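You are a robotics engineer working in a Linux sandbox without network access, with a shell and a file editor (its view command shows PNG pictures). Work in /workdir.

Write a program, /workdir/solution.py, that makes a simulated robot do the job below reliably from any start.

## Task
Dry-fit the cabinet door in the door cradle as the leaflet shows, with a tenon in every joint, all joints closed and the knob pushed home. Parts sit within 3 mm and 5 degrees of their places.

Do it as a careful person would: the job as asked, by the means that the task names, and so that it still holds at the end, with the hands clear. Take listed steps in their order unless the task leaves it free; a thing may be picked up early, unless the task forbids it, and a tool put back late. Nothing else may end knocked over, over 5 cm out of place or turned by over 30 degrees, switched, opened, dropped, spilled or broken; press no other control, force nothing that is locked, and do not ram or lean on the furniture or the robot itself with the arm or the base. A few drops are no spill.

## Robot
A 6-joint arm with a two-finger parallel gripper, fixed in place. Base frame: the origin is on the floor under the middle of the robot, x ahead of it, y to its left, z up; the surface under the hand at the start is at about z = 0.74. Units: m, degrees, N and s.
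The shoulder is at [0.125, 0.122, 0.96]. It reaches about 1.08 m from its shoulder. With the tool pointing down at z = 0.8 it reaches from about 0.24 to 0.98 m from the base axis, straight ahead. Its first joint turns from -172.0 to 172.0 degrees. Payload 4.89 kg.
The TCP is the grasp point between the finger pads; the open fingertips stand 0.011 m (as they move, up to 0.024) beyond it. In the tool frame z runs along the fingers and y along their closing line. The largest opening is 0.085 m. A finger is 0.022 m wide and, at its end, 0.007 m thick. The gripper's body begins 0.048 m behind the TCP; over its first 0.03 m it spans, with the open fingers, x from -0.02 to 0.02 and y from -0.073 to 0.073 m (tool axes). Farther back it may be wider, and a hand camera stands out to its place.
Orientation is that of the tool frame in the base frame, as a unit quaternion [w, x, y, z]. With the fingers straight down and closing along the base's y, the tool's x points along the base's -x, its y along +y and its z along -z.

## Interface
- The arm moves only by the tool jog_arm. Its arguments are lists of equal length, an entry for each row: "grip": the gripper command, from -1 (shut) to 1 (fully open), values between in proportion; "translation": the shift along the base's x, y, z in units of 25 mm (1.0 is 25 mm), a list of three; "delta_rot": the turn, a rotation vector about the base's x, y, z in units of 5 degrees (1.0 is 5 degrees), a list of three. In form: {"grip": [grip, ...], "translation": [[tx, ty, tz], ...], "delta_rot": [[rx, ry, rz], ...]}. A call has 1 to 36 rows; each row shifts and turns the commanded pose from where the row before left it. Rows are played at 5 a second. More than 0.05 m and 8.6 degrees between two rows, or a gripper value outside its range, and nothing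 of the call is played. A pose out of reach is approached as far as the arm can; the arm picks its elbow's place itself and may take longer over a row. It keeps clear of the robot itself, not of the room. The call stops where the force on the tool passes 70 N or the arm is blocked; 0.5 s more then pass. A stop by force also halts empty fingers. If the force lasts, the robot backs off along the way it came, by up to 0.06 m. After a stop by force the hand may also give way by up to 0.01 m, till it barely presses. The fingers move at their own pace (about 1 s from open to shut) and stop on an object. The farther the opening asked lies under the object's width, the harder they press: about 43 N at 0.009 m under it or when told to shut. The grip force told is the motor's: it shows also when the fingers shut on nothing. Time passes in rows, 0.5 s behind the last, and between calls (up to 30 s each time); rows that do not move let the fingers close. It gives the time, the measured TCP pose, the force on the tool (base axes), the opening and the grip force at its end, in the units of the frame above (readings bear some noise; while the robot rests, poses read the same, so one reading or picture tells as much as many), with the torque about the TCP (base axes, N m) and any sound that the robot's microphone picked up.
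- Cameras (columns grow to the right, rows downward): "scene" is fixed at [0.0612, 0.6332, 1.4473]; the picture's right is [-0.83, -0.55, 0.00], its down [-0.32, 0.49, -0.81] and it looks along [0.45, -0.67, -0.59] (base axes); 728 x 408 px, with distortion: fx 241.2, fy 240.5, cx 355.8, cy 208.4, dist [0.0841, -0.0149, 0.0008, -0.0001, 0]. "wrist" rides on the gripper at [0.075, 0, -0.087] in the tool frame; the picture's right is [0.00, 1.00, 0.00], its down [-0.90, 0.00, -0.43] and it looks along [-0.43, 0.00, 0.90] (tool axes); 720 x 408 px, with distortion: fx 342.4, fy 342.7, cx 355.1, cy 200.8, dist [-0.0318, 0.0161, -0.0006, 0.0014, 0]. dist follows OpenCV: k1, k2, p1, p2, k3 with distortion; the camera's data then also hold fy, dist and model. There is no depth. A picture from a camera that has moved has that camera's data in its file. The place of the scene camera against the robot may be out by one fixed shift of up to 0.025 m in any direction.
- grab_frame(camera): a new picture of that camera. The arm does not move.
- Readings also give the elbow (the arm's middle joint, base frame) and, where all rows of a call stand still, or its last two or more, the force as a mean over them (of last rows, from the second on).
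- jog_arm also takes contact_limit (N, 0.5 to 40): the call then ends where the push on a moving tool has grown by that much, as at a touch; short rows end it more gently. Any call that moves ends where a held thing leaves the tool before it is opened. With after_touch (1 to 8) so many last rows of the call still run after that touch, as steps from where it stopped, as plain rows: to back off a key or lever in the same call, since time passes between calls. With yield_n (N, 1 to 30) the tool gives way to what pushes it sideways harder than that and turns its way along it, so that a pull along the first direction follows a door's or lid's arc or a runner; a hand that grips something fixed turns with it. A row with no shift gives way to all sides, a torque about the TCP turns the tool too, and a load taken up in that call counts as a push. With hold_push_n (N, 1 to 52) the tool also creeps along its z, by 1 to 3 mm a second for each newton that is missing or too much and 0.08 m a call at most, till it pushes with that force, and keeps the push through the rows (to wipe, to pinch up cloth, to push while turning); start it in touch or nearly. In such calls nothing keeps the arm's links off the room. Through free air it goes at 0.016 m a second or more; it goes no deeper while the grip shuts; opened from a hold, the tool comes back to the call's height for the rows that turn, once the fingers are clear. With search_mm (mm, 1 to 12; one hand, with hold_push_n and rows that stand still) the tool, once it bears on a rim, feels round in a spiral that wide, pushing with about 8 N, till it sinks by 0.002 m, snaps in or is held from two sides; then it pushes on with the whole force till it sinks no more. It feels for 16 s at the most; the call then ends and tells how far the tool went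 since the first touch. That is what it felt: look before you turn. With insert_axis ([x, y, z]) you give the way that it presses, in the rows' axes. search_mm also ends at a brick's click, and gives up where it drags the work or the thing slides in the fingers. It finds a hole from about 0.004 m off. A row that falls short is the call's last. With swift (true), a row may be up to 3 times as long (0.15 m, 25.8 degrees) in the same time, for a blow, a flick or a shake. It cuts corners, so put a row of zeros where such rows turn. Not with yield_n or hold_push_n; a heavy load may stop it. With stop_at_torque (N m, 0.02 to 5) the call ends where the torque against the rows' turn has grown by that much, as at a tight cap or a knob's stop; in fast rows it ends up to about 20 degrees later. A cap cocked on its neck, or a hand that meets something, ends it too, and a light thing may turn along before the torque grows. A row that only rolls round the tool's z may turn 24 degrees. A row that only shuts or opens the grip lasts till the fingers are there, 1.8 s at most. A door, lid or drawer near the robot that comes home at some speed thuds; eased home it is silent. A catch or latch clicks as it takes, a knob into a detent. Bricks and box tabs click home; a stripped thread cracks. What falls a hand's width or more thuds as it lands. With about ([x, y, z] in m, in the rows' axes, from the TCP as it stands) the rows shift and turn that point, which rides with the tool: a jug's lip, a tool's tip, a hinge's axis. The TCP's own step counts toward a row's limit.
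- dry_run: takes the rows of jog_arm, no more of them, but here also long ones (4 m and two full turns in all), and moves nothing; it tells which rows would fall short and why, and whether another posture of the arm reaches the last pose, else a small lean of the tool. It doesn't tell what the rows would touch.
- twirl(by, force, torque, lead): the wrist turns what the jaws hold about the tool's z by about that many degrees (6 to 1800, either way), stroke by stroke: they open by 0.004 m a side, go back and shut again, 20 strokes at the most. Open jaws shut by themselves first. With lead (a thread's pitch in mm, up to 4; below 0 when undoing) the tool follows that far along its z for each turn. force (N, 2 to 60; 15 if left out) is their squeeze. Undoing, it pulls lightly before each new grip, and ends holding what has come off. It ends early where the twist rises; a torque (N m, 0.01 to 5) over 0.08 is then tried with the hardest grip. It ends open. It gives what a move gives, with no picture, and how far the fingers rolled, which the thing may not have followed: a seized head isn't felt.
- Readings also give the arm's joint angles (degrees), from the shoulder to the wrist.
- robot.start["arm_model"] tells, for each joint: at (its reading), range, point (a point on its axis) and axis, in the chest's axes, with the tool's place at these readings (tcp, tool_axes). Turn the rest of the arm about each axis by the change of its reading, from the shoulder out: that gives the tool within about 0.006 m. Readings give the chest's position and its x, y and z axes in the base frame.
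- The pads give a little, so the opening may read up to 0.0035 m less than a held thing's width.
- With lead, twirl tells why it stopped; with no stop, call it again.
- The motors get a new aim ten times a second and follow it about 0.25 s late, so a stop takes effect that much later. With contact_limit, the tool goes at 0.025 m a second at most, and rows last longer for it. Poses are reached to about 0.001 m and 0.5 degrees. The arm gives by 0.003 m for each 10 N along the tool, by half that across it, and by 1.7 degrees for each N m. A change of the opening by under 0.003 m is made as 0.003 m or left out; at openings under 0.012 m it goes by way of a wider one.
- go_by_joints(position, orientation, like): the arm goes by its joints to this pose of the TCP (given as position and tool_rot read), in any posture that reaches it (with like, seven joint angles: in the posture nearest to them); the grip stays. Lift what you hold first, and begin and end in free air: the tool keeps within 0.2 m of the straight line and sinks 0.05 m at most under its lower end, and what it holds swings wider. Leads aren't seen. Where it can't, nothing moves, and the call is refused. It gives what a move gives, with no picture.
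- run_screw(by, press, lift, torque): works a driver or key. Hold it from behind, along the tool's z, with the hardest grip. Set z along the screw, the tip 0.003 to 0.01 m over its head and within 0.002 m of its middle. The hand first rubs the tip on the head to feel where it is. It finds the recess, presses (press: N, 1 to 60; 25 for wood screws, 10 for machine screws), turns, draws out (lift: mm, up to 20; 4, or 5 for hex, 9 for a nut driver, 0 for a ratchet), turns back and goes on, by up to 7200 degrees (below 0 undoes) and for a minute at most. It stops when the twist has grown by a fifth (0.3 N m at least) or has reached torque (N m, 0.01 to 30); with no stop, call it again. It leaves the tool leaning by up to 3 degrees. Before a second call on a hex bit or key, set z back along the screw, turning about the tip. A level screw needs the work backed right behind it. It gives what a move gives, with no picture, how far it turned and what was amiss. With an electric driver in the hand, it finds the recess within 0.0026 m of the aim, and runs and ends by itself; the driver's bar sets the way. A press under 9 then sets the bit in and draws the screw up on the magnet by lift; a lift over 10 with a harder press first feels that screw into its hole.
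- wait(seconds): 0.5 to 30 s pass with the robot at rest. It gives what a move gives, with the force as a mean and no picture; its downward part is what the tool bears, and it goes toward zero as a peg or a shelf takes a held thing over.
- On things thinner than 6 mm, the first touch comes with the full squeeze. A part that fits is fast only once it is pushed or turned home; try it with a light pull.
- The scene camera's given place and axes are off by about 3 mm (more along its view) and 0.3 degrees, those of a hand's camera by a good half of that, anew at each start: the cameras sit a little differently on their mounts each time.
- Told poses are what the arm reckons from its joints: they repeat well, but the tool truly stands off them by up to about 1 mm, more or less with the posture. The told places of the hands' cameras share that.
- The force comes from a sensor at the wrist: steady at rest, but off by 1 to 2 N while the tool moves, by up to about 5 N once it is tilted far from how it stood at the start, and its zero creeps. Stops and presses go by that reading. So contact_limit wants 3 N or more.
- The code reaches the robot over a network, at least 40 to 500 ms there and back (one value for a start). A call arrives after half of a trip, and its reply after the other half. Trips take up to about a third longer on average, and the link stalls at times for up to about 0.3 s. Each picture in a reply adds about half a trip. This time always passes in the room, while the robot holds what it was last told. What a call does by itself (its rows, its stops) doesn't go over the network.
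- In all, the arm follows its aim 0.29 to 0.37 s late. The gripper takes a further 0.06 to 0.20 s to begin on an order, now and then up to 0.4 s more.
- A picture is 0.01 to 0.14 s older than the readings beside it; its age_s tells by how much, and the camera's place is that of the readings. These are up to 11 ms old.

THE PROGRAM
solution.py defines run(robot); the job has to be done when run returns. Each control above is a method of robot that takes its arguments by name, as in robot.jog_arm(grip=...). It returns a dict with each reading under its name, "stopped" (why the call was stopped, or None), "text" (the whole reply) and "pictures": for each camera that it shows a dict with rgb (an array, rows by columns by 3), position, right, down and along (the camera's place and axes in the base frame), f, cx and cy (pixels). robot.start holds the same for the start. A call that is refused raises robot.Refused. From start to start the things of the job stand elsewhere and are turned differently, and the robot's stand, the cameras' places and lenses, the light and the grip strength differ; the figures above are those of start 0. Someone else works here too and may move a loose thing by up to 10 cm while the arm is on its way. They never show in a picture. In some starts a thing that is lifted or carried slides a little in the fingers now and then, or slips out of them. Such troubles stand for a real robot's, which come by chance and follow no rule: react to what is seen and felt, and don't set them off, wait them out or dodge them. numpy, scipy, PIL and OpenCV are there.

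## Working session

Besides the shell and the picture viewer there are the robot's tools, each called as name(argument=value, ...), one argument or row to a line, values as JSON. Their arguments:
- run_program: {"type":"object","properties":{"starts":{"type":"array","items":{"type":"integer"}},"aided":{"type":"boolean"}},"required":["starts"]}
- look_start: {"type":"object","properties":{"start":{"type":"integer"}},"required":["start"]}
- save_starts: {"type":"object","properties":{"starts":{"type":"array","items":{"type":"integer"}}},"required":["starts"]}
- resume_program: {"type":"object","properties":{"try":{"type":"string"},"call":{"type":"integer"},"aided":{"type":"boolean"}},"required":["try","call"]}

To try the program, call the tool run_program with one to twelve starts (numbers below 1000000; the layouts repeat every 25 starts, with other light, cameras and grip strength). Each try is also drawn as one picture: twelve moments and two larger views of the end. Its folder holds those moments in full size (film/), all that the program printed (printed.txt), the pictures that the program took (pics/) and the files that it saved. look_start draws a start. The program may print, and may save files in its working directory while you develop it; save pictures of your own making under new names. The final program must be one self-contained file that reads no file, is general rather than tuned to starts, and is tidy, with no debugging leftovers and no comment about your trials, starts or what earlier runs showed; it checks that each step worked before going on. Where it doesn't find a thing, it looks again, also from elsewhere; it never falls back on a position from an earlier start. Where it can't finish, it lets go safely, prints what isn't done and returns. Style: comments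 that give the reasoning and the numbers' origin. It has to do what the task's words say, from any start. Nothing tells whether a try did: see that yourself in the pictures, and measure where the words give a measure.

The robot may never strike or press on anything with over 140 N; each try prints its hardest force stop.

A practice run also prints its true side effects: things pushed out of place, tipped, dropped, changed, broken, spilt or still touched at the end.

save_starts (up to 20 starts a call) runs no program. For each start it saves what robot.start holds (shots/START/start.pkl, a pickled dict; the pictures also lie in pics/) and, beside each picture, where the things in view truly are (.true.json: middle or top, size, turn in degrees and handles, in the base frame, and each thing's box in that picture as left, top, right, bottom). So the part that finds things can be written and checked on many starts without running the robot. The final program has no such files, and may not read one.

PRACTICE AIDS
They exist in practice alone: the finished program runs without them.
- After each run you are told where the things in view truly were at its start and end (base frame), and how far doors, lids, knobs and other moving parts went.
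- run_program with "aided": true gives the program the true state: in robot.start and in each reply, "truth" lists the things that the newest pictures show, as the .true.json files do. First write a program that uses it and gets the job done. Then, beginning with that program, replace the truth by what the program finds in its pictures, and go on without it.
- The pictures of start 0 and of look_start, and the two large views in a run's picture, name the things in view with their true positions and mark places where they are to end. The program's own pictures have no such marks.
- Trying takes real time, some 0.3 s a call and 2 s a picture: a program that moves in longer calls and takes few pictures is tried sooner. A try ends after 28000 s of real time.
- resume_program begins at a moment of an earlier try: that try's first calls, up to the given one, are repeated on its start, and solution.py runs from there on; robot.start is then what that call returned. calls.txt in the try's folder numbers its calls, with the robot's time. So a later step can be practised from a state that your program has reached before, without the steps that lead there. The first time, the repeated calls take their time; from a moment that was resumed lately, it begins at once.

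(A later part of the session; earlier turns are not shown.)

```bash
cd /workdir && ls && ls runs && cat lib0.py && cat lib1.py && cat geo.py && nproc && free -g
```

```text
P0.pkl
g1.py
g2.py
g3.py
g4.py
geo.py
knob.py
lib0.py
lib1.py
main.py
mont.py
pics
runs
shots
solution.py
start0
summ.py
002_start1
003_start0
004_start0
005_start0
006_start0
007_start0
008_start0
009_start0
010_start0
011_start0
012_start25
012_start26
012_start27
012_start28
012_start29
012_start30
012_start31
012_start32
012_start33
012_start34
012_start35
012_start36
import numpy as np, cv2, json, pickle
from scipy.spatial.transform import Rotation as Rot
DOWN = np.array([[-1,0,0],[0,1,0],[0,0,-1.]])
def Rz(a): return Rot.from_euler('z',a,degrees=True).as_matrix()
def Ry(a): return Rot.from_euler('y',a,degrees=True).as_matrix()
def Rx(a): return Rot.from_euler('x',a,degrees=True).as_matrix()
def q2R(q): return Rot.from_quat([q[1],q[2],q[3],q[0]]).as_matrix()
def stretch(p,R):
    z=R[:,2]; w=np.array(p)-0.242*z-np.array([0.06,0,0.96])
    q1=np.arctan2(w[1],w[0])-np.arcsin(0.134/np.hypot(w[0],w[1]))
    n=np.array([-np.sin(q1),np.cos(q1),0]); a=np.cross(z,n); a/=np.linalg.norm(a)
    return np.linalg.norm(w-0.1*a-0.134*n)
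def brief(r):
    t=r['text'].split('\n')
    keep=[l for l in t if not l.startswith(('chest','elbow','joint','truth'))]
    return ' | '.join(keep)
class Arm:
    def __init__(s,robot):
        s.r=robot; s.last=robot.start; s.g=1.0; s.shots=[]; s.verbose=True
    @property
    def p(s): return np.array(s.last['position'])
    @property
    def R(s): return q2R(s.last['tool_rot'])
    def move(s,p=None,R=None,g=None,step=0.04,rstep=7,hold=1,**kw):
        p=s.p if p is None else np.array(p,float); R=s.R if R is None else R; g=s.g if g is None else g
        d=p-s.p; rv=Rot.from_matrix(R@s.R.T).as_rotvec(degrees=True)
        n=int(max(1,np.ceil(np.linalg.norm(d)/step),np.ceil(np.linalg.norm(rv)/rstep)))
        k=n
        while k>0:
            m=min(k,34); k-=m; h=hold if k==0 else 0
            s.last=s.r.jog_arm(grip=[g]*(m+h),translation=[list(d/n/0.025)]*m+[[0,0,0]]*h,delta_rot=[list(rv/n/5)]*m+[[0,0,0]]*h,**kw)
            if s.last['stopped']: break
        s.g=g
        if s.verbose: print('err',np.round((s.p-p)*1000,1),np.round(Rot.from_matrix(s.R@R.T).as_rotvec(degrees=True),2),brief(s.last))
        return s.last
    def shot(s,cam='wrist',tag=''):
        r=s.r.grab_frame(camera=cam)
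        pic=r['pictures'][cam]
        s.shots.append(dict(pic=pic,tag=tag,rd={k:v for k,v in r.items() if k!='pictures'},last={k:v for k,v in s.last.items() if k!='pictures'}))
        return pic
    def save(s): pickle.dump(s.shots,open('shots.pkl','wb'))
    def look(a,t,d,tilt=25.5,yaw=0,tag='',zs=0.95):
        R=Rz(yaw)@Ry(tilt)@DOWN
        al=R@np.array([-0.4314,0,0.9022])
        c=np.array(t)-al*d
        p=c-R@np.array([0.075,0,-0.087])
        if max(stretch(p,R),stretch([p[0],p[1],max(p[2],zs)],R))>0.812: print('skip',tag,stretch(p,R)); return
        if a.p[2]<zs-0.005: a.move([a.p[0],a.p[1],zs])
        y0=np.degrees(np.arctan2(-a.R[0,1],a.R[1,1]))
        if abs(yaw-y0)>150: a.move(None,Rz((yaw+y0)/2)@DOWN)
        a.move([p[0],p[1],max(p[2],zs)],R)
        a.move(p,R,hold=2); a.shot(tag=tag)
def fine(a,p,R,tol=0.00015):
    a.move(p,R,hold=2)
    for i in range(2):
        if np.linalg.norm(a.p-p)<tol: break
        a.move(p,R,hold=2)
def gw(w): return w/0.0425-1
def grip(a,w):
    a.g=gw(w); a.last=a.r.jog_arm(grip=[a.g]*3,translation=[[0,0,0]]*3,delta_rot=[[0,0,0]]*3); print('grip',brief(a.last))
def rel(a,d,n=1,hold=2,**kw):
    a.last=a.r.jog_arm(grip=[a.g]*(n+hold),translation=[list(np.array(d)/n/0.025)]*n+[[0,0,0]]*hold,delta_rot=[[0,0,0]]*(n+hold),**kw); print('rel',d,brief(a.last))
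def T(yaw,tilt=0): return Rz(yaw)@Ry(tilt)@DOWN
def pick(a,p,yaw,w,zs=1.0,tilt=0):
    a.verbose=False
    a.move([a.p[0],a.p[1],zs]); a.move([p[0],p[1],zs],T(yaw,tilt),g=gw(w)); a.move([p[0],p[1],p[2]+0.04],T(yaw,tilt)); a.verbose=True
    fine(a,np.array([p[0],p[1],p[2]+0.04]),T(yaw,tilt)); a.shot(tag='pre')
    rel(a,[0,0,-0.04],4); grip(a,0); rel(a,[0,0,0.04],4); a.shot(tag='held')
    a.verbose=False; a.move([a.p[0],a.p[1],zs]); a.verbose=True
class A2:
    def __init__(s,robot):
        s.r=robot; s.last=robot.start; s.g=1.0 if s.last['grip_width']>0.08 else gw(s.last['grip_width']) if s.last['finger_force']<5 else -1; s.shots=[]; s.cp=s.p; s.cR=s.R
    p=Arm.p; R=Arm.R; shot=Arm.shot; save=Arm.save
    def go(s,p=None,R=None,w=None,step=0.04,hold=1,**kw):
        p=s.cp if p is None else np.array(p,float); R=s.cR if R is None else R
        if w is not None: s.g=gw(w)
        d=p-s.cp; rv=Rot.from_matrix(R@s.cR.T).as_rotvec(degrees=True)
        n=int(max(1,np.ceil(np.linalg.norm(d)/step),np.ceil(np.linalg.norm(rv)/7)))
        s.last=s.r.jog_arm(grip=[s.g]*(n+hold),translation=[list(d/n/0.025)]*n+[[0,0,0]]*hold,delta_rot=[list(rv/n/5)]*n+[[0,0,0]]*hold,**kw)
        s.cp,s.cR=p,R
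        if s.last['stopped'] or 'out of reach' in s.last['text'] or 'contact' in s.last['text']: s.cp=p-d*(1-np.clip((s.p-p+d)@d/(d@d),0,1))
    def pr(s,t): print(t,np.round(s.p*1000,1),np.round((s.p-s.cp)*1000,1),s.last.get('mean force',s.last['wrist_force']),s.last['ft_torque'],s.last['grip_width'],s.last['finger_force'],[l for l in s.last['text'].split('\n') if 'sound' in l or 'hear' in l])
    def pick(a,p,yaw,w,zs=1.0):
        a.go([*a.cp[:2],max(zs,a.cp[2])]); a.go([p[0],p[1],zs],T(yaw),w); a.go([p[0],p[1],p[2]+0.03]); a.go(p,step=0.01)
        off=a.p-np.array(p); a.go(w=0,hold=2); a.go([p[0],p[1],zs]); return off
    def place(a,p,yaw,drop,w,zs=1.0,shots=False):
        a.go([p[0],p[1],zs],T(yaw)); a.go([p[0],p[1],p[2]+drop+0.004])
        aim(a,np.array([p[0],p[1],p[2]+drop+0.002]),T(yaw),np.zeros(3),tol=0.0003,n=3)
        if shots: a.shot(tag='over')
        a.go([*a.cp[:2],p[2]-0.004],step=0.006,contact_limit=8); a.pr('down %.1f'%((a.p[2]-p[2])*1000))
        if shots: a.shot(tag='in')
        a.go(w=w,hold=2); a.go([p[0],p[1],p[2]+0.05])
        if shots: a.shot(tag='after')
def aim(a,p,R,off,tol=0.0002,n=6):
    # off: tip in tool frame; p: wanted tip place
    a.go(p-R@off,R,hold=2)
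    for i in range(n):
        e=p-(a.p+a.R@off); er=Rot.from_matrix(R@a.R.T).as_rotvec(degrees=True)
        if np.linalg.norm(e)<tol*1.7: break
        a.go(a.cp+0.7*e,hold=2)
    print('aimed',i,np.round((p-(a.p+a.R@off))*1000,2),np.round(er,2))
import numpy as np, cv2, pickle
from scipy.spatial.transform import Rotation as Rot
from scipy.ndimage import map_coordinates
from lib0 import Rz
class Cam:
    def __init__(s,pic):
        s.pic=pic; s.c=np.array(pic['position']); R=np.array([pic['right'],pic['down'],pic['along']]).T
        u,_,v=np.linalg.svd(R); s.R=u@v
        s.img=cv2.GaussianBlur(pic['rgb'].astype(np.float32),(0,0),0.6)
    def proj(s,P,he=np.zeros(6),dv=np.zeros(3)):
        X=(P-s.c-dv)@s.R-he[:3]; X=X@Rot.from_rotvec(he[3:]).as_matrix()
        x=X[:,0]/X[:,2]; y=X[:,1]/X[:,2]; r=x*x+y*y; k1,k2,p1,p2,k3=s.pic['dist']
        return np.c_[s.pic['f']*(x*k+2*p1*x*y+p2*(r+2*x*x))+s.pic['cx'], s.pic['fy']*(y*k+p1*(r+2*y*y)+2*p2*x*y)+s.pic['cy']]
FM=np.zeros((408,720),np.uint8)
cv2.fillPoly(FM,[np.array([[0,350],[90,345],[140,325],[200,247],[235,247],[245,300],[205,408],[0,408]]),np.array([[720,350],[620,345],[570,325],[510,247],[475,247],[465,300],[505,408],[720,408]])],1)
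def seg(a,b,n,n1,n2=None):
    a=np.array(a,float);b=np.array(b,float); t=(np.arange(n)+0.5)/n*0.9+0.05
    d=(b-a)/np.linalg.norm(b-a)
    return np.c_[a+t[:,None]*(b-a),np.tile(d,(n,1)),np.tile(n1,(n,1)),np.tile(n1 if n2 is None else n2,(n,1))]
def poly(pts,z,ns,side=True):
    o=[]
    for i,(a,b) in enumerate(zip(pts,pts[1:]+pts[:1])):
        if ns[i]: o.append(seg([*a,z],[*b,z],ns[i],[0,0,1]))
    return np.vstack(o)
def rect(x0,x1,w,z,nl,nw): return poly([(x0,-w/2),(x1,-w/2),(x1,w/2),(x0,w/2)],z,[nl,nw,nl,nw])
def stadium(x,l,w,z):
    r=w/2;o=[seg([x-l/2+r,s*r,z],[x+l/2-r,s*r,z],8,[0,0,1]) for s in(-1,1)]
    for s in(-1,1):
        a=np.radians(np.linspace(-70,70,7))
        o.append(np.c_[x+s*(l/2-r+r*np.cos(a)),r*np.sin(a),z+0*a,-s*np.sin(a),np.cos(a),0*a,np.tile([0,0,1,0,0,1],(7,1))])
    return np.vstack(o)
def measure(cam,uv,nr,rad):
    t=np.arange(-rad-1,rad+1.01,0.5); tg=np.c_[-nr[:,1],nr[:,0]]
    prof=0
    for o in(-1,0,1):
        q=(uv[:,None]+t[None,:,None]*nr[:,None]+o*tg[:,None]).astype(np.float32)
        prof=prof+cv2.remap(cam.img,q[...,0],q[...,1],cv2.INTER_CUBIC)/3
    g=np.linalg.norm(prof[:,2:]-prof[:,:-2],axis=2); t=t[1:-1]
    pk=np.zeros_like(g); pk[:,1:-1]=np.where((g[:,1:-1]>=g[:,2:])&(g[:,1:-1]>g[:,:-2]),g[:,1:-1],0)
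    i=np.clip((pk*np.exp(-0.5*(t/(0.7*rad))**2)).argmax(1),1,len(t)-2); k=np.arange(len(uv))
    a,b,c=g[k,i-1],g[k,i],g[k,i+1]
    return t[i]+0.25*(a-c)/np.minimum(a-2*b+c,-1e-6),pk[k,i]
def fit(P,free,model,views,rads=(10,6,4,3,2,2),prior={}):
    def pack(): return np.array([P[k] for k in free])
    def he(Q): return np.array([Q[k] for k in('hx','hy','hz','ha','hb','hc')])
    for rad in rads:
        obs=[]
        M=model(P)
        for vi,(cam,names) in enumerate(views):
            dv=np.array([P.get(f'v{vi}{a}',0) for a in 'xyz'])
            for nm in names:
                E=M[nm]; uv=cam.proj(E[:,:3],he(P),dv); u2=cam.proj(E[:,:3]+1e-4*E[:,3:6],he(P),dv); d=u2-uv; d/=np.linalg.norm(d,axis=1)[:,None]; nr=np.c_[-d[:,1],d[:,0]]
                v=cam.c-E[:,:3]
                ok=((v*E[:,6:9]).sum(1)>0)|((v*E[:,9:]).sum(1)>0)
                ok&=(uv[:,0]>8)&(uv[:,0]<712)&(uv[:,1]>8)&(uv[:,1]<400)&(-v@cam.R[:,2]>0.03)
                ok[ok]&=FM[uv[ok,1].astype(int),uv[ok,0].astype(int)]==0
                idx=np.where(ok)[0]
                if not len(idx): continue
                o,s=measure(cam,uv[idx],nr[idx],rad); g=s>5
                obs.append((vi,nm,idx[g],uv[idx[g]]+o[g,None]*nr[idx[g]],nr[idx[g]]))
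        def res(x):
            Q=dict(P);Q.update(zip(free,x));M=model(Q);r=[]
            for vi,nm,idx,t,nr in obs:
                r.append(((views[vi][0].proj(M[nm][idx,:3],he(Q),np.array([Q.get(f'v{vi}{a}',0) for a in 'xyz']))-t)*nr).sum(1))
            return np.concatenate(r)
        x=pack(); r=res(x); J=np.array([(res(x+1e-6*e)-r)/1e-6 for e in np.eye(len(x))]).T
        pw=np.array([0.6/prior.get(k,10) for k in free]); dx=np.zeros(len(x))
        for it in range(10):
            w=1/(1+((r+J@dx)/(rad/6))**2)
            dx=-np.linalg.solve(J.T@(J*w[:,None])+np.diag(pw**2),J.T@(w*r)+pw**2*np.array([P[k] if k in prior else 0 for k in free]))
        P.update(zip(free,x+dx))
    r=res(pack()); print('n',len(r),'med',np.median(abs(r)))
    return obs
def place(E,x,y,yaw,z=0):
    R=Rz(np.degrees(yaw)); o=np.hstack([E[:,i:i+3]@R.T for i in(0,3,6,9)]); o[:,:3]+=[x,y,z]; return o
def draw(cam,E,P,vi,sc=2):
    im=cv2.resize(cam.pic['rgb'][...,::-1],None,fx=sc,fy=sc,interpolation=cv2.INTER_CUBIC)
    for u in cam.proj(E[:,:3],np.array([P[k] for k in('hx','hy','hz','ha','hb','hc')]),np.array([P.get(f'v{vi}{a}',0) for a in 'xyz'])):
        if abs(u).max()<2000: cv2.circle(im,(int((u[0]+.5)*sc),int((u[1]+.5)*sc)),1,(0,255,0),-1)
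    return im
2
               total        used        free      shared  buff/cache   available
Mem:               3           0           3           0           0           3
Swap:              0           0           0
```

View /workdir/start0/pics/000_scene.png

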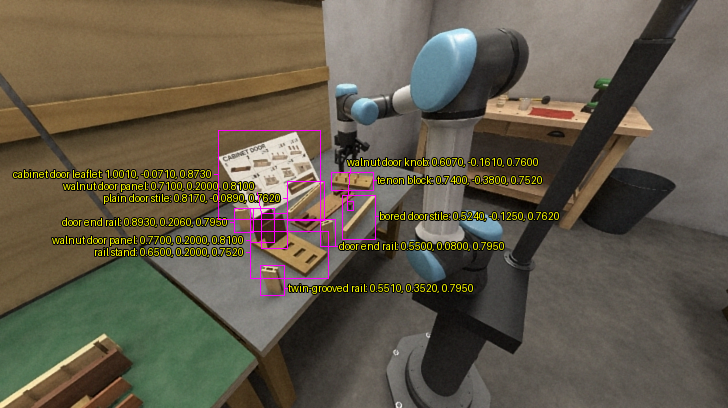

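View /workdir/start0/pics/000_wrist.png

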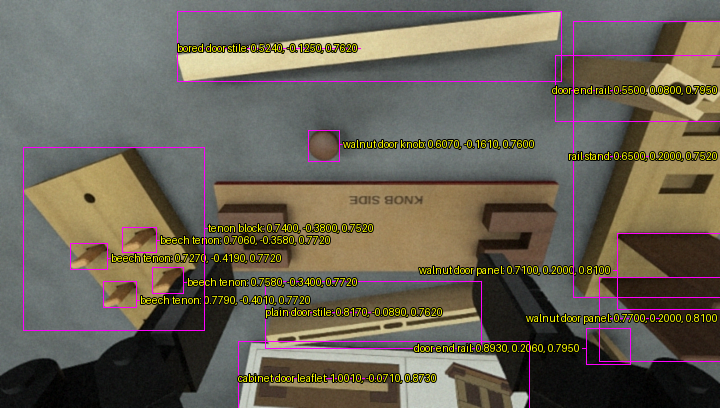

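```bash
cd /workdir && cat mont.py summ.py main.py; ls runs/012_start25 runs/012_start25/pics; python3 -c "
import pickle
s=pickle.load(open('runs/012_start25/shots.pkl','rb'))
print(s[0].keys(), s[0]['pic'].keys(), s[0]['rd'].keys(), s[0]['last'].keys())
import json
for t in s[1]['rd']['truth']: print(t)
"
```

```text
import cv2,glob,sys,numpy as np
def mont(fs,out,cols=2,sc=1.0):
    ims=[]
    for f in fs:
        im=cv2.imread(f) if isinstance(f,str) else f
        im=cv2.resize(im,None,fx=sc,fy=sc,interpolation=cv2.INTER_CUBIC if sc>1 else cv2.INTER_AREA)
        if isinstance(f,str): cv2.putText(im,'/'.join(f.split('/')[-3::2]),(5,18),0,0.55,(0,255,255),1)
        ims.append(im)
    h=max(i.shape[0] for i in ims); w=max(i.shape[1] for i in ims)
    ims=[np.pad(i,((0,h-i.shape[0]),(0,w-i.shape[1]),(0,0))) for i in ims]
    while len(ims)%cols: ims.append(np.zeros_like(ims[0]))
    cv2.imwrite(out,np.vstack([np.hstack(ims[i:i+cols]) for i in range(0,len(ims),cols)]))
if __name__=='__main__':
    mont(sys.argv[4:],sys.argv[1],int(sys.argv[2]),float(sys.argv[3]))
import json,sys,pickle
for s in sys.argv[1:]:
    d=pickle.load(open(f'shots/{s}/start.pkl','rb'))
    print('== start',s,d['position'],d['arm_model']['point'][1],d['chest position'], 'scene',d['pictures']['scene']['position'], d['pictures']['scene']['f'], d['pictures']['wrist']['f'], d['pictures']['wrist']['rgb'].shape)
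    seen=[]
    for c in ['scene','wrist']:
        for t in json.load(open(f'shots/{s}/pics/000_{c}.true.json'))['things']:
            key=(t['name'],tuple(t.get('centre',[])))
            if key in seen: continue
            seen.append(key)
            print('  ',t['name'],t.get('centre'),t.get('size'),t.get('yaw'),t.get('tilt'),t.get('foot_top_z'),{k:v for k,v in t.items() if k not in ['name','centre','size','yaw','tilt','foot_top_z','box']})
def run(robot):
    a=A2(robot)
    a.go([*a.cp[:2],1.1])
    for x,y,t in [(0.48,-0.42,5),(0.48,-0.1,5),(0.48,0.25,5),(0.73,0.27,8),(0.75,-0.07,8),(0.70,-0.38,8)]:
        a.go([x,y,1.1],T(0,t),hold=2); a.shot(tag='survey')
    for yaw in (90,-90):
        a.go(R=T(0)); a.go([0.74,-0.1,1.03],T(yaw,15),hold=2); a.shot(tag='cal')
    a.save()
runs/012_start25:
calls.txt
film
film.png
pics
printed.txt
shots.pkl
solution.py

runs/012_start25/pics:
000_scene.json
000_scene.png
000_wrist.json
000_wrist.png
004_wrist.json
004_wrist.png
006_wrist.json
006_wrist.png
009_wrist.json
009_wrist.png
011_wrist.json
011_wrist.png
014_wrist.json
014_wrist.png
016_wrist.json
016_wrist.png
020_wrist.json
020_wrist.png
024_wrist.json
024_wrist.png
dict_keys(['pic', 'tag', 'rd', 'last']) dict_keys(['position', 'right', 'down', 'along', 'f', 'cx', 'cy', 'fy', 'dist', 'model', 'age_s', 'rgb']) dict_keys(['stopped', 'text', 'taken', 'truth']) dict_keys(['stopped', 'text', 'time_s', 'position', 'tool_rot', 'wrist_force', 'mean force', 'ft_torque', 'grip_width', 'finger_force', 'joint angles', 'elbow', "joints allow a turn about the tool's z of", 'chest position', 'chest axes', 'truth'])
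{'name': 'plain door stile', 'centre': [0.817, -0.089, 0.762], 'size': [0.3, 0.02, 0.045], 'yaw': 100.0, 'tilt': 0, 'foot_top_z': [0.74, 0.785]}
{'name': 'bored door stile', 'centre': [0.524, -0.125, 0.762], 'size': [0.3, 0.02, 0.045], 'yaw': 96.0, 'tilt': 0, 'foot_top_z': [0.74, 0.785]}
{'name': 'door end rail', 'centre': [0.55, 0.08, 0.795], 'size': [0.046, 0.02, 0.11], 'yaw': 67.0, 'tilt': 0, 'foot_top_z': [0.74, 0.85]}
{'name': 'beech tenon', 'centre': [0.706, -0.358, 0.772], 'size': [0.022, 0.008, 0.04], 'yaw': -71.0, 'tilt': 0, 'foot_top_z': [0.752, 0.792]}
{'name': 'beech tenon', 'centre': [0.779, -0.401, 0.772], 'size': [0.022, 0.008, 0.04], 'yaw': -71.0, 'tilt': 0, 'foot_top_z': [0.752, 0.792]}
{'name': 'twin-grooved rail', 'centre': [0.551, 0.352, 0.795], 'size': [0.046, 0.02, 0.11], 'yaw': -156.0, 'tilt': 0, 'foot_top_z': [0.74, 0.85]}
{'name': 'beech tenon', 'centre': [0.727, -0.419, 0.772], 'size': [0.022, 0.008, 0.04], 'yaw': -71.0, 'tilt': 0, 'foot_top_z': [0.752, 0.792]}
{'name': 'beech tenon', 'centre': [0.81, -0.323, 0.772], 'size': [0.022, 0.008, 0.04], 'yaw': -71.0, 'tilt': 0, 'foot_top_z': [0.752, 0.792]}
{'name': 'door end rail', 'centre': [0.893, 0.206, 0.795], 'size': [0.046, 0.02, 0.11], 'yaw': -136.0, 'tilt': 0, 'foot_top_z': [0.74, 0.85]}
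{'name': 'beech tenon', 'centre': [0.758, -0.341, 0.772], 'size': [0.022, 0.008, 0.04], 'yaw': -71.0, 'tilt': 0, 'foot_top_z': [0.752, 0.792]}
{'name': 'beech tenon', 'centre': [0.831, -0.384, 0.772], 'size': [0.022, 0.008, 0.04], 'yaw': -71.0, 'tilt': 0, 'foot_top_z': [0.752, 0.792]}
{'name': 'walnut door panel', 'centre': [0.71, 0.2, 0.81], 'size': [0.095, 0.006, 0.124], 'yaw': -90.0, 'tilt': 0, 'foot_top_z': [0.748, 0.872]}
{'name': 'walnut door panel', 'centre': [0.77, 0.2, 0.81], 'size': [0.095, 0.006, 0.124], 'yaw': -90.0, 'tilt': 0, 'foot_top_z': [0.748, 0.872]}
{'name': 'walnut door knob', 'centre': [0.607, -0.161, 0.76], 'size': [0.028, 0.028, 0.04], 'yaw': 156.0, 'tilt': 0, 'foot_top_z': [0.74, 0.78]}
```

```bash
cd /workdir && python3 mont.py pics/m1.png 2 1.0 runs/012_start28/pics/0{04,06,09,11,14,16,20,24}_wrist.png && python3 mont.py pics/m2.png 3 0.75 runs/012_start{25,26,27,28,29,30,31,32,33,34,35,36}/pics/014_wrist.png
```

```text
[ WARN:0@0.018] global loadsave.cpp:275 findDecoder imread_('runs/012_start28/pics/004_wrist.png'): can't open/read file: check file path/integrity
Traceback (most recent call last):
  File "/workdir/mont.py", line 14, in <module>
    mont(sys.argv[4:],sys.argv[1],int(sys.argv[2]),float(sys.argv[3]))
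    ~~~~^^^^^^^^^^^^^^^^^^^^^^^^^^^^^^^^^^^^^^^^^^^^^^^^^^^^^^^^^^^^^^
  File "/workdir/mont.py", line 6, in mont
    im=cv2.resize(im,None,fx=sc,fy=sc,interpolation=cv2.INTER_CUBIC if sc>1 else cv2.INTER_AREA)
cv2.error: OpenCV(4.12.0) /io/opencv/modules/imgproc/src/resize.cpp:4208: error: (-215:Assertion failed) !ssize.empty() in function 'resize'
```

View /workdir/pics/m1.png

```text
The path /workdir/pics/m1.png does not exist. Please provide a valid path.
```

View /workdir/pics/m2.png

```text
The path /workdir/pics/m2.png does not exist. Please provide a valid path.
```

```bash
cd /workdir && python3 mont.py pics/m1.png 2 1.0 $(ls runs/012_start28/pics/*_wrist.png | tail -n +2) && python3 mont.py pics/m2.png 3 0.75 $(for s in 25 26 27 28 29 30 31 32 33 34 35 36; do ls runs/012_start$s/pics/*_wrist.png | sed -n 3p; done)
```

```text
(no output)
```

View /workdir/pics/m1.png

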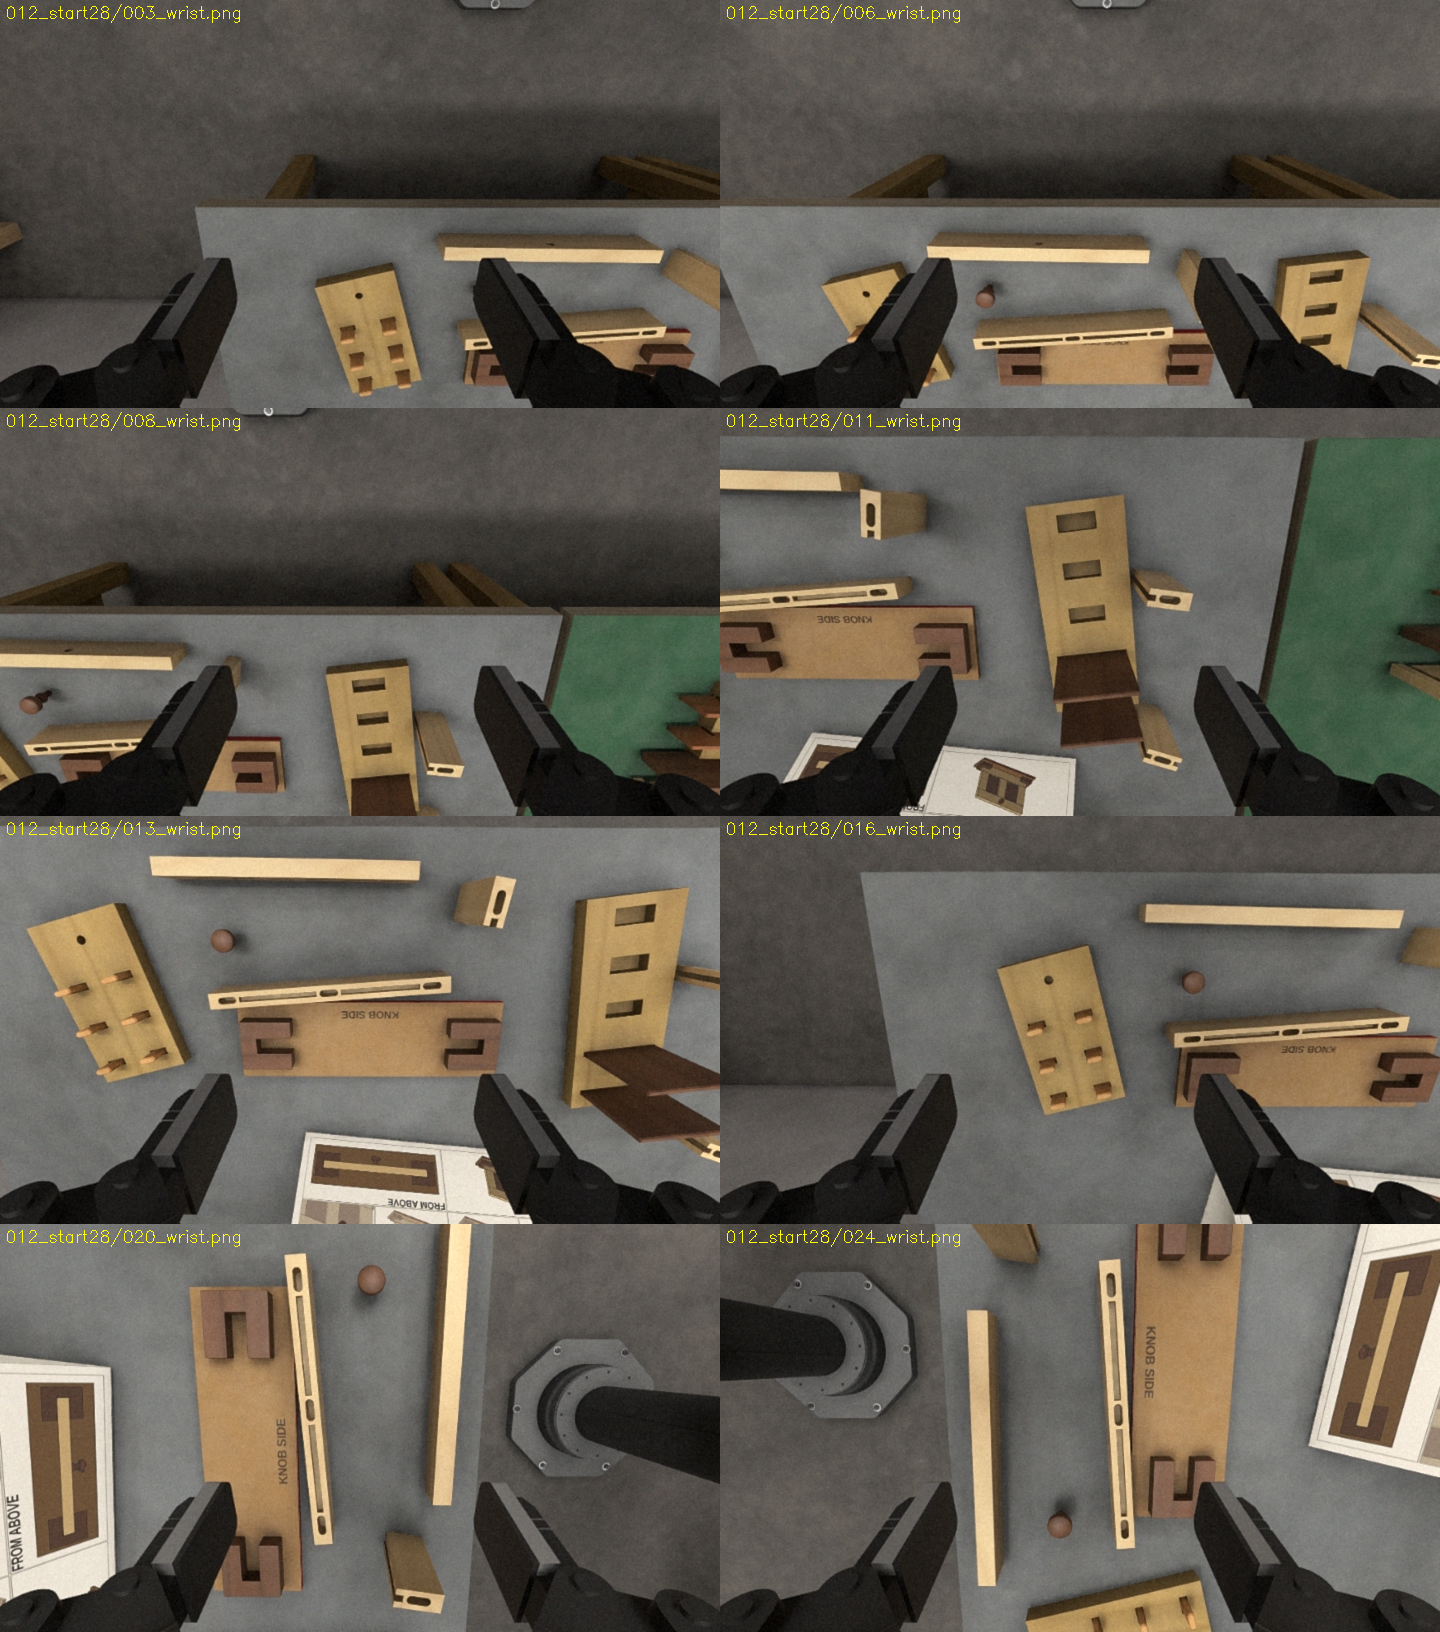

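View /workdir/pics/m2.png

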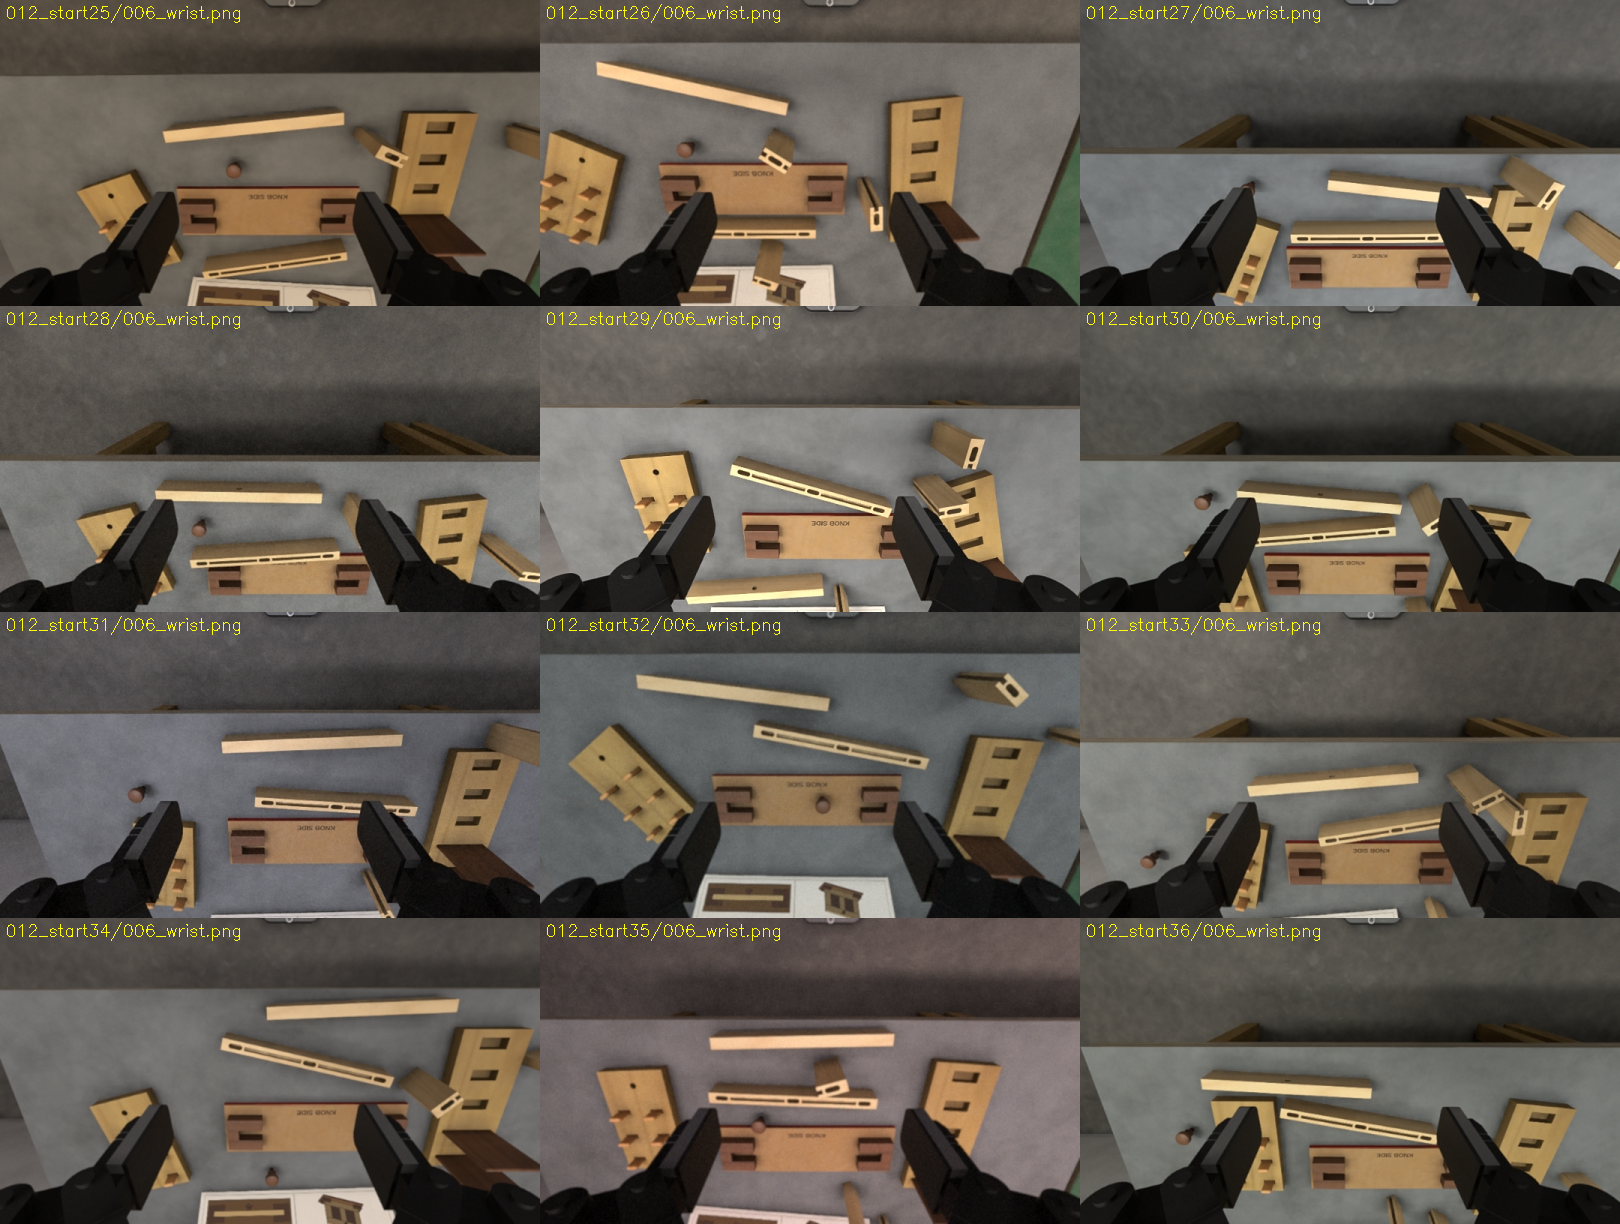

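```bash
cd /workdir && cat > lay.py <<'E'
import pickle,json,numpy as np
AB={'plain door stile':'PS','bored door stile':'BS','door end rail':'ER','twin-grooved rail':'TR','beech tenon':'te','walnut door panel':'pa','walnut door knob':'kn','tenon block':'TB','rail stand':'RS','cabinet door leaflet':'LF'}
def truth(L):
    out={}
    ts=[]
    for s in pickle.load(open(f'runs/012_start{25+L}/shots.pkl','rb')): ts+=s['rd']['truth']
    for c in ['scene','wrist']: ts+=json.load(open(f'shots/{L}/pics/000_{c}.true.json'))['things']
    for t in ts:
        n=AB.get(t['name'],t['name']); k=(n,tuple(np.round(t['centre'],2)))
        if not any(o[0]==n and np.hypot(*(np.array(v['centre'][:2])-t['centre'][:2]))<0.01 for o,v in out.items()): out[k]=t
    return [(k[0],v) for k,v in sorted(out.items())]
if __name__=='__main__':
  for L in range(12):
    T=truth(L)
    print(L,' '.join('%s(%d,%d,%d)'%(n,t['centre'][0]*1000,t['centre'][1]*1000,t['yaw']) for n,t in T if n not in('te',)),'nte',sum(n=='te' for n,t in T))
E
python3 lay.py
```

```text
0 BS(524,-125,96) ER(550,80,67) ER(893,206,-136) LF(1000,-72,-94) PS(817,-89,100) RS(650,200,-90) TB(740,-381,-71) TR(551,352,-156) kn(607,-161,156) pa(710,200,-90) pa(770,200,-90) nte 6
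1 BS(460,-276,-102) ER(657,15,-173) ER(795,-172,-115) LF(956,-246,-89) PS(738,-229,-90) RS(625,121,-84) TB(663,-548,-116) TR(555,-143,-124) kn(567,-312,148) pa(684,128,-84) pa(744,134,-84) nte 6
2 BS(651,16,83) ER(617,214,-20) ER(740,379,167) LF(1131,-34,-87) PS(749,-58,-90) RS(800,250,-90) TB(829,-334,-112) TR(754,152,167) kn(652,-285,52) pa(860,250,-90) pa(920,250,-90) nte 6
3 BS(642,-149,-91) ER(679,68,-9) ER(765,369,-97) PS(785,-103,-86) RS(810,286,-83) TB(799,-393,-75) TR(971,379,-109) kn(723,-231,120) pa(869,293,-83) pa(929,301,-83) nte 6
4 BS(890,-211,-84) ER(536,140,-3) ER(631,132,-78) LF(1065,-118,-89) PS(633,-87,73) RS(764,242,-69) TB(685,-371,-85) TR(920,-18,19) kn(877,-472,149) pa(820,263,-69) pa(876,284,-69) nte 6
5 BS(653,-150,-95) ER(655,43,129) ER(761,111,25) PS(730,-156,-84) RS(836,184,-99) TB(887,-370,-83) TR(947,62,-83) kn(662,-374,123) pa(895,175,-99) pa(954,165,-99) nte 6
6 BS(534,-25,-88) ER(530,316,177) ER(907,283,54) LF(1070,-24,-88) PS(654,28,-94) RS(700,300,-90) TB(818,-318,-95) TR(861,133,-148) kn(636,-343,137) pa(760,300,-90) pa(820,300,-90) nte 6
7 BS(450,-214,-97) ER(440,170,-128) ER(726,105,137) LF(951,-127,-91) PS(539,-39,-101) RS(675,250,-94) TB(629,-425,-54) TR(524,364,-92) kn(651,-70,33) pa(735,246,-94) pa(795,242,-94) nte 6
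8 BS(605,-127,-85) ER(641,172,-174) ER(937,105,49) LF(1068,-180,-83) PS(698,-6,101) RS(788,300,-90) TB(807,-342,-104) TR(602,114,-59) kn(788,-513,-23) pa(848,300,-90) pa(908,300,-90) nte 6
9 BS(469,53,-88) ER(559,399,108) ER(604,178,135) LF(974,-33,-88) PS(559,-25,76) RS(650,300,-90) TB(743,-350,-75) TR(849,241,13) kn(821,-86,-123) pa(710,300,-90) pa(770,300,-90) nte 6
10 BS(519,-108,91) ER(573,-62,-73) ER(875,1,27) LF(1041,-166,-96) PS(627,-124,-92) RS(708,181,-94) TB(688,-417,-88) TR(978,89,22) kn(688,-191,-64) pa(768,177,-94) pa(828,173,-94) nte 6
11 BS(604,-207,-93) ER(840,405,92) ER(959,117,-126) LF(1095,23,-90) PS(681,-75,-101) RS(794,266,-96) TB(750,-300,-90) TR(917,10,27) kn(718,-424,121) pa(854,260,-96) pa(913,253,-96) nte 6
```

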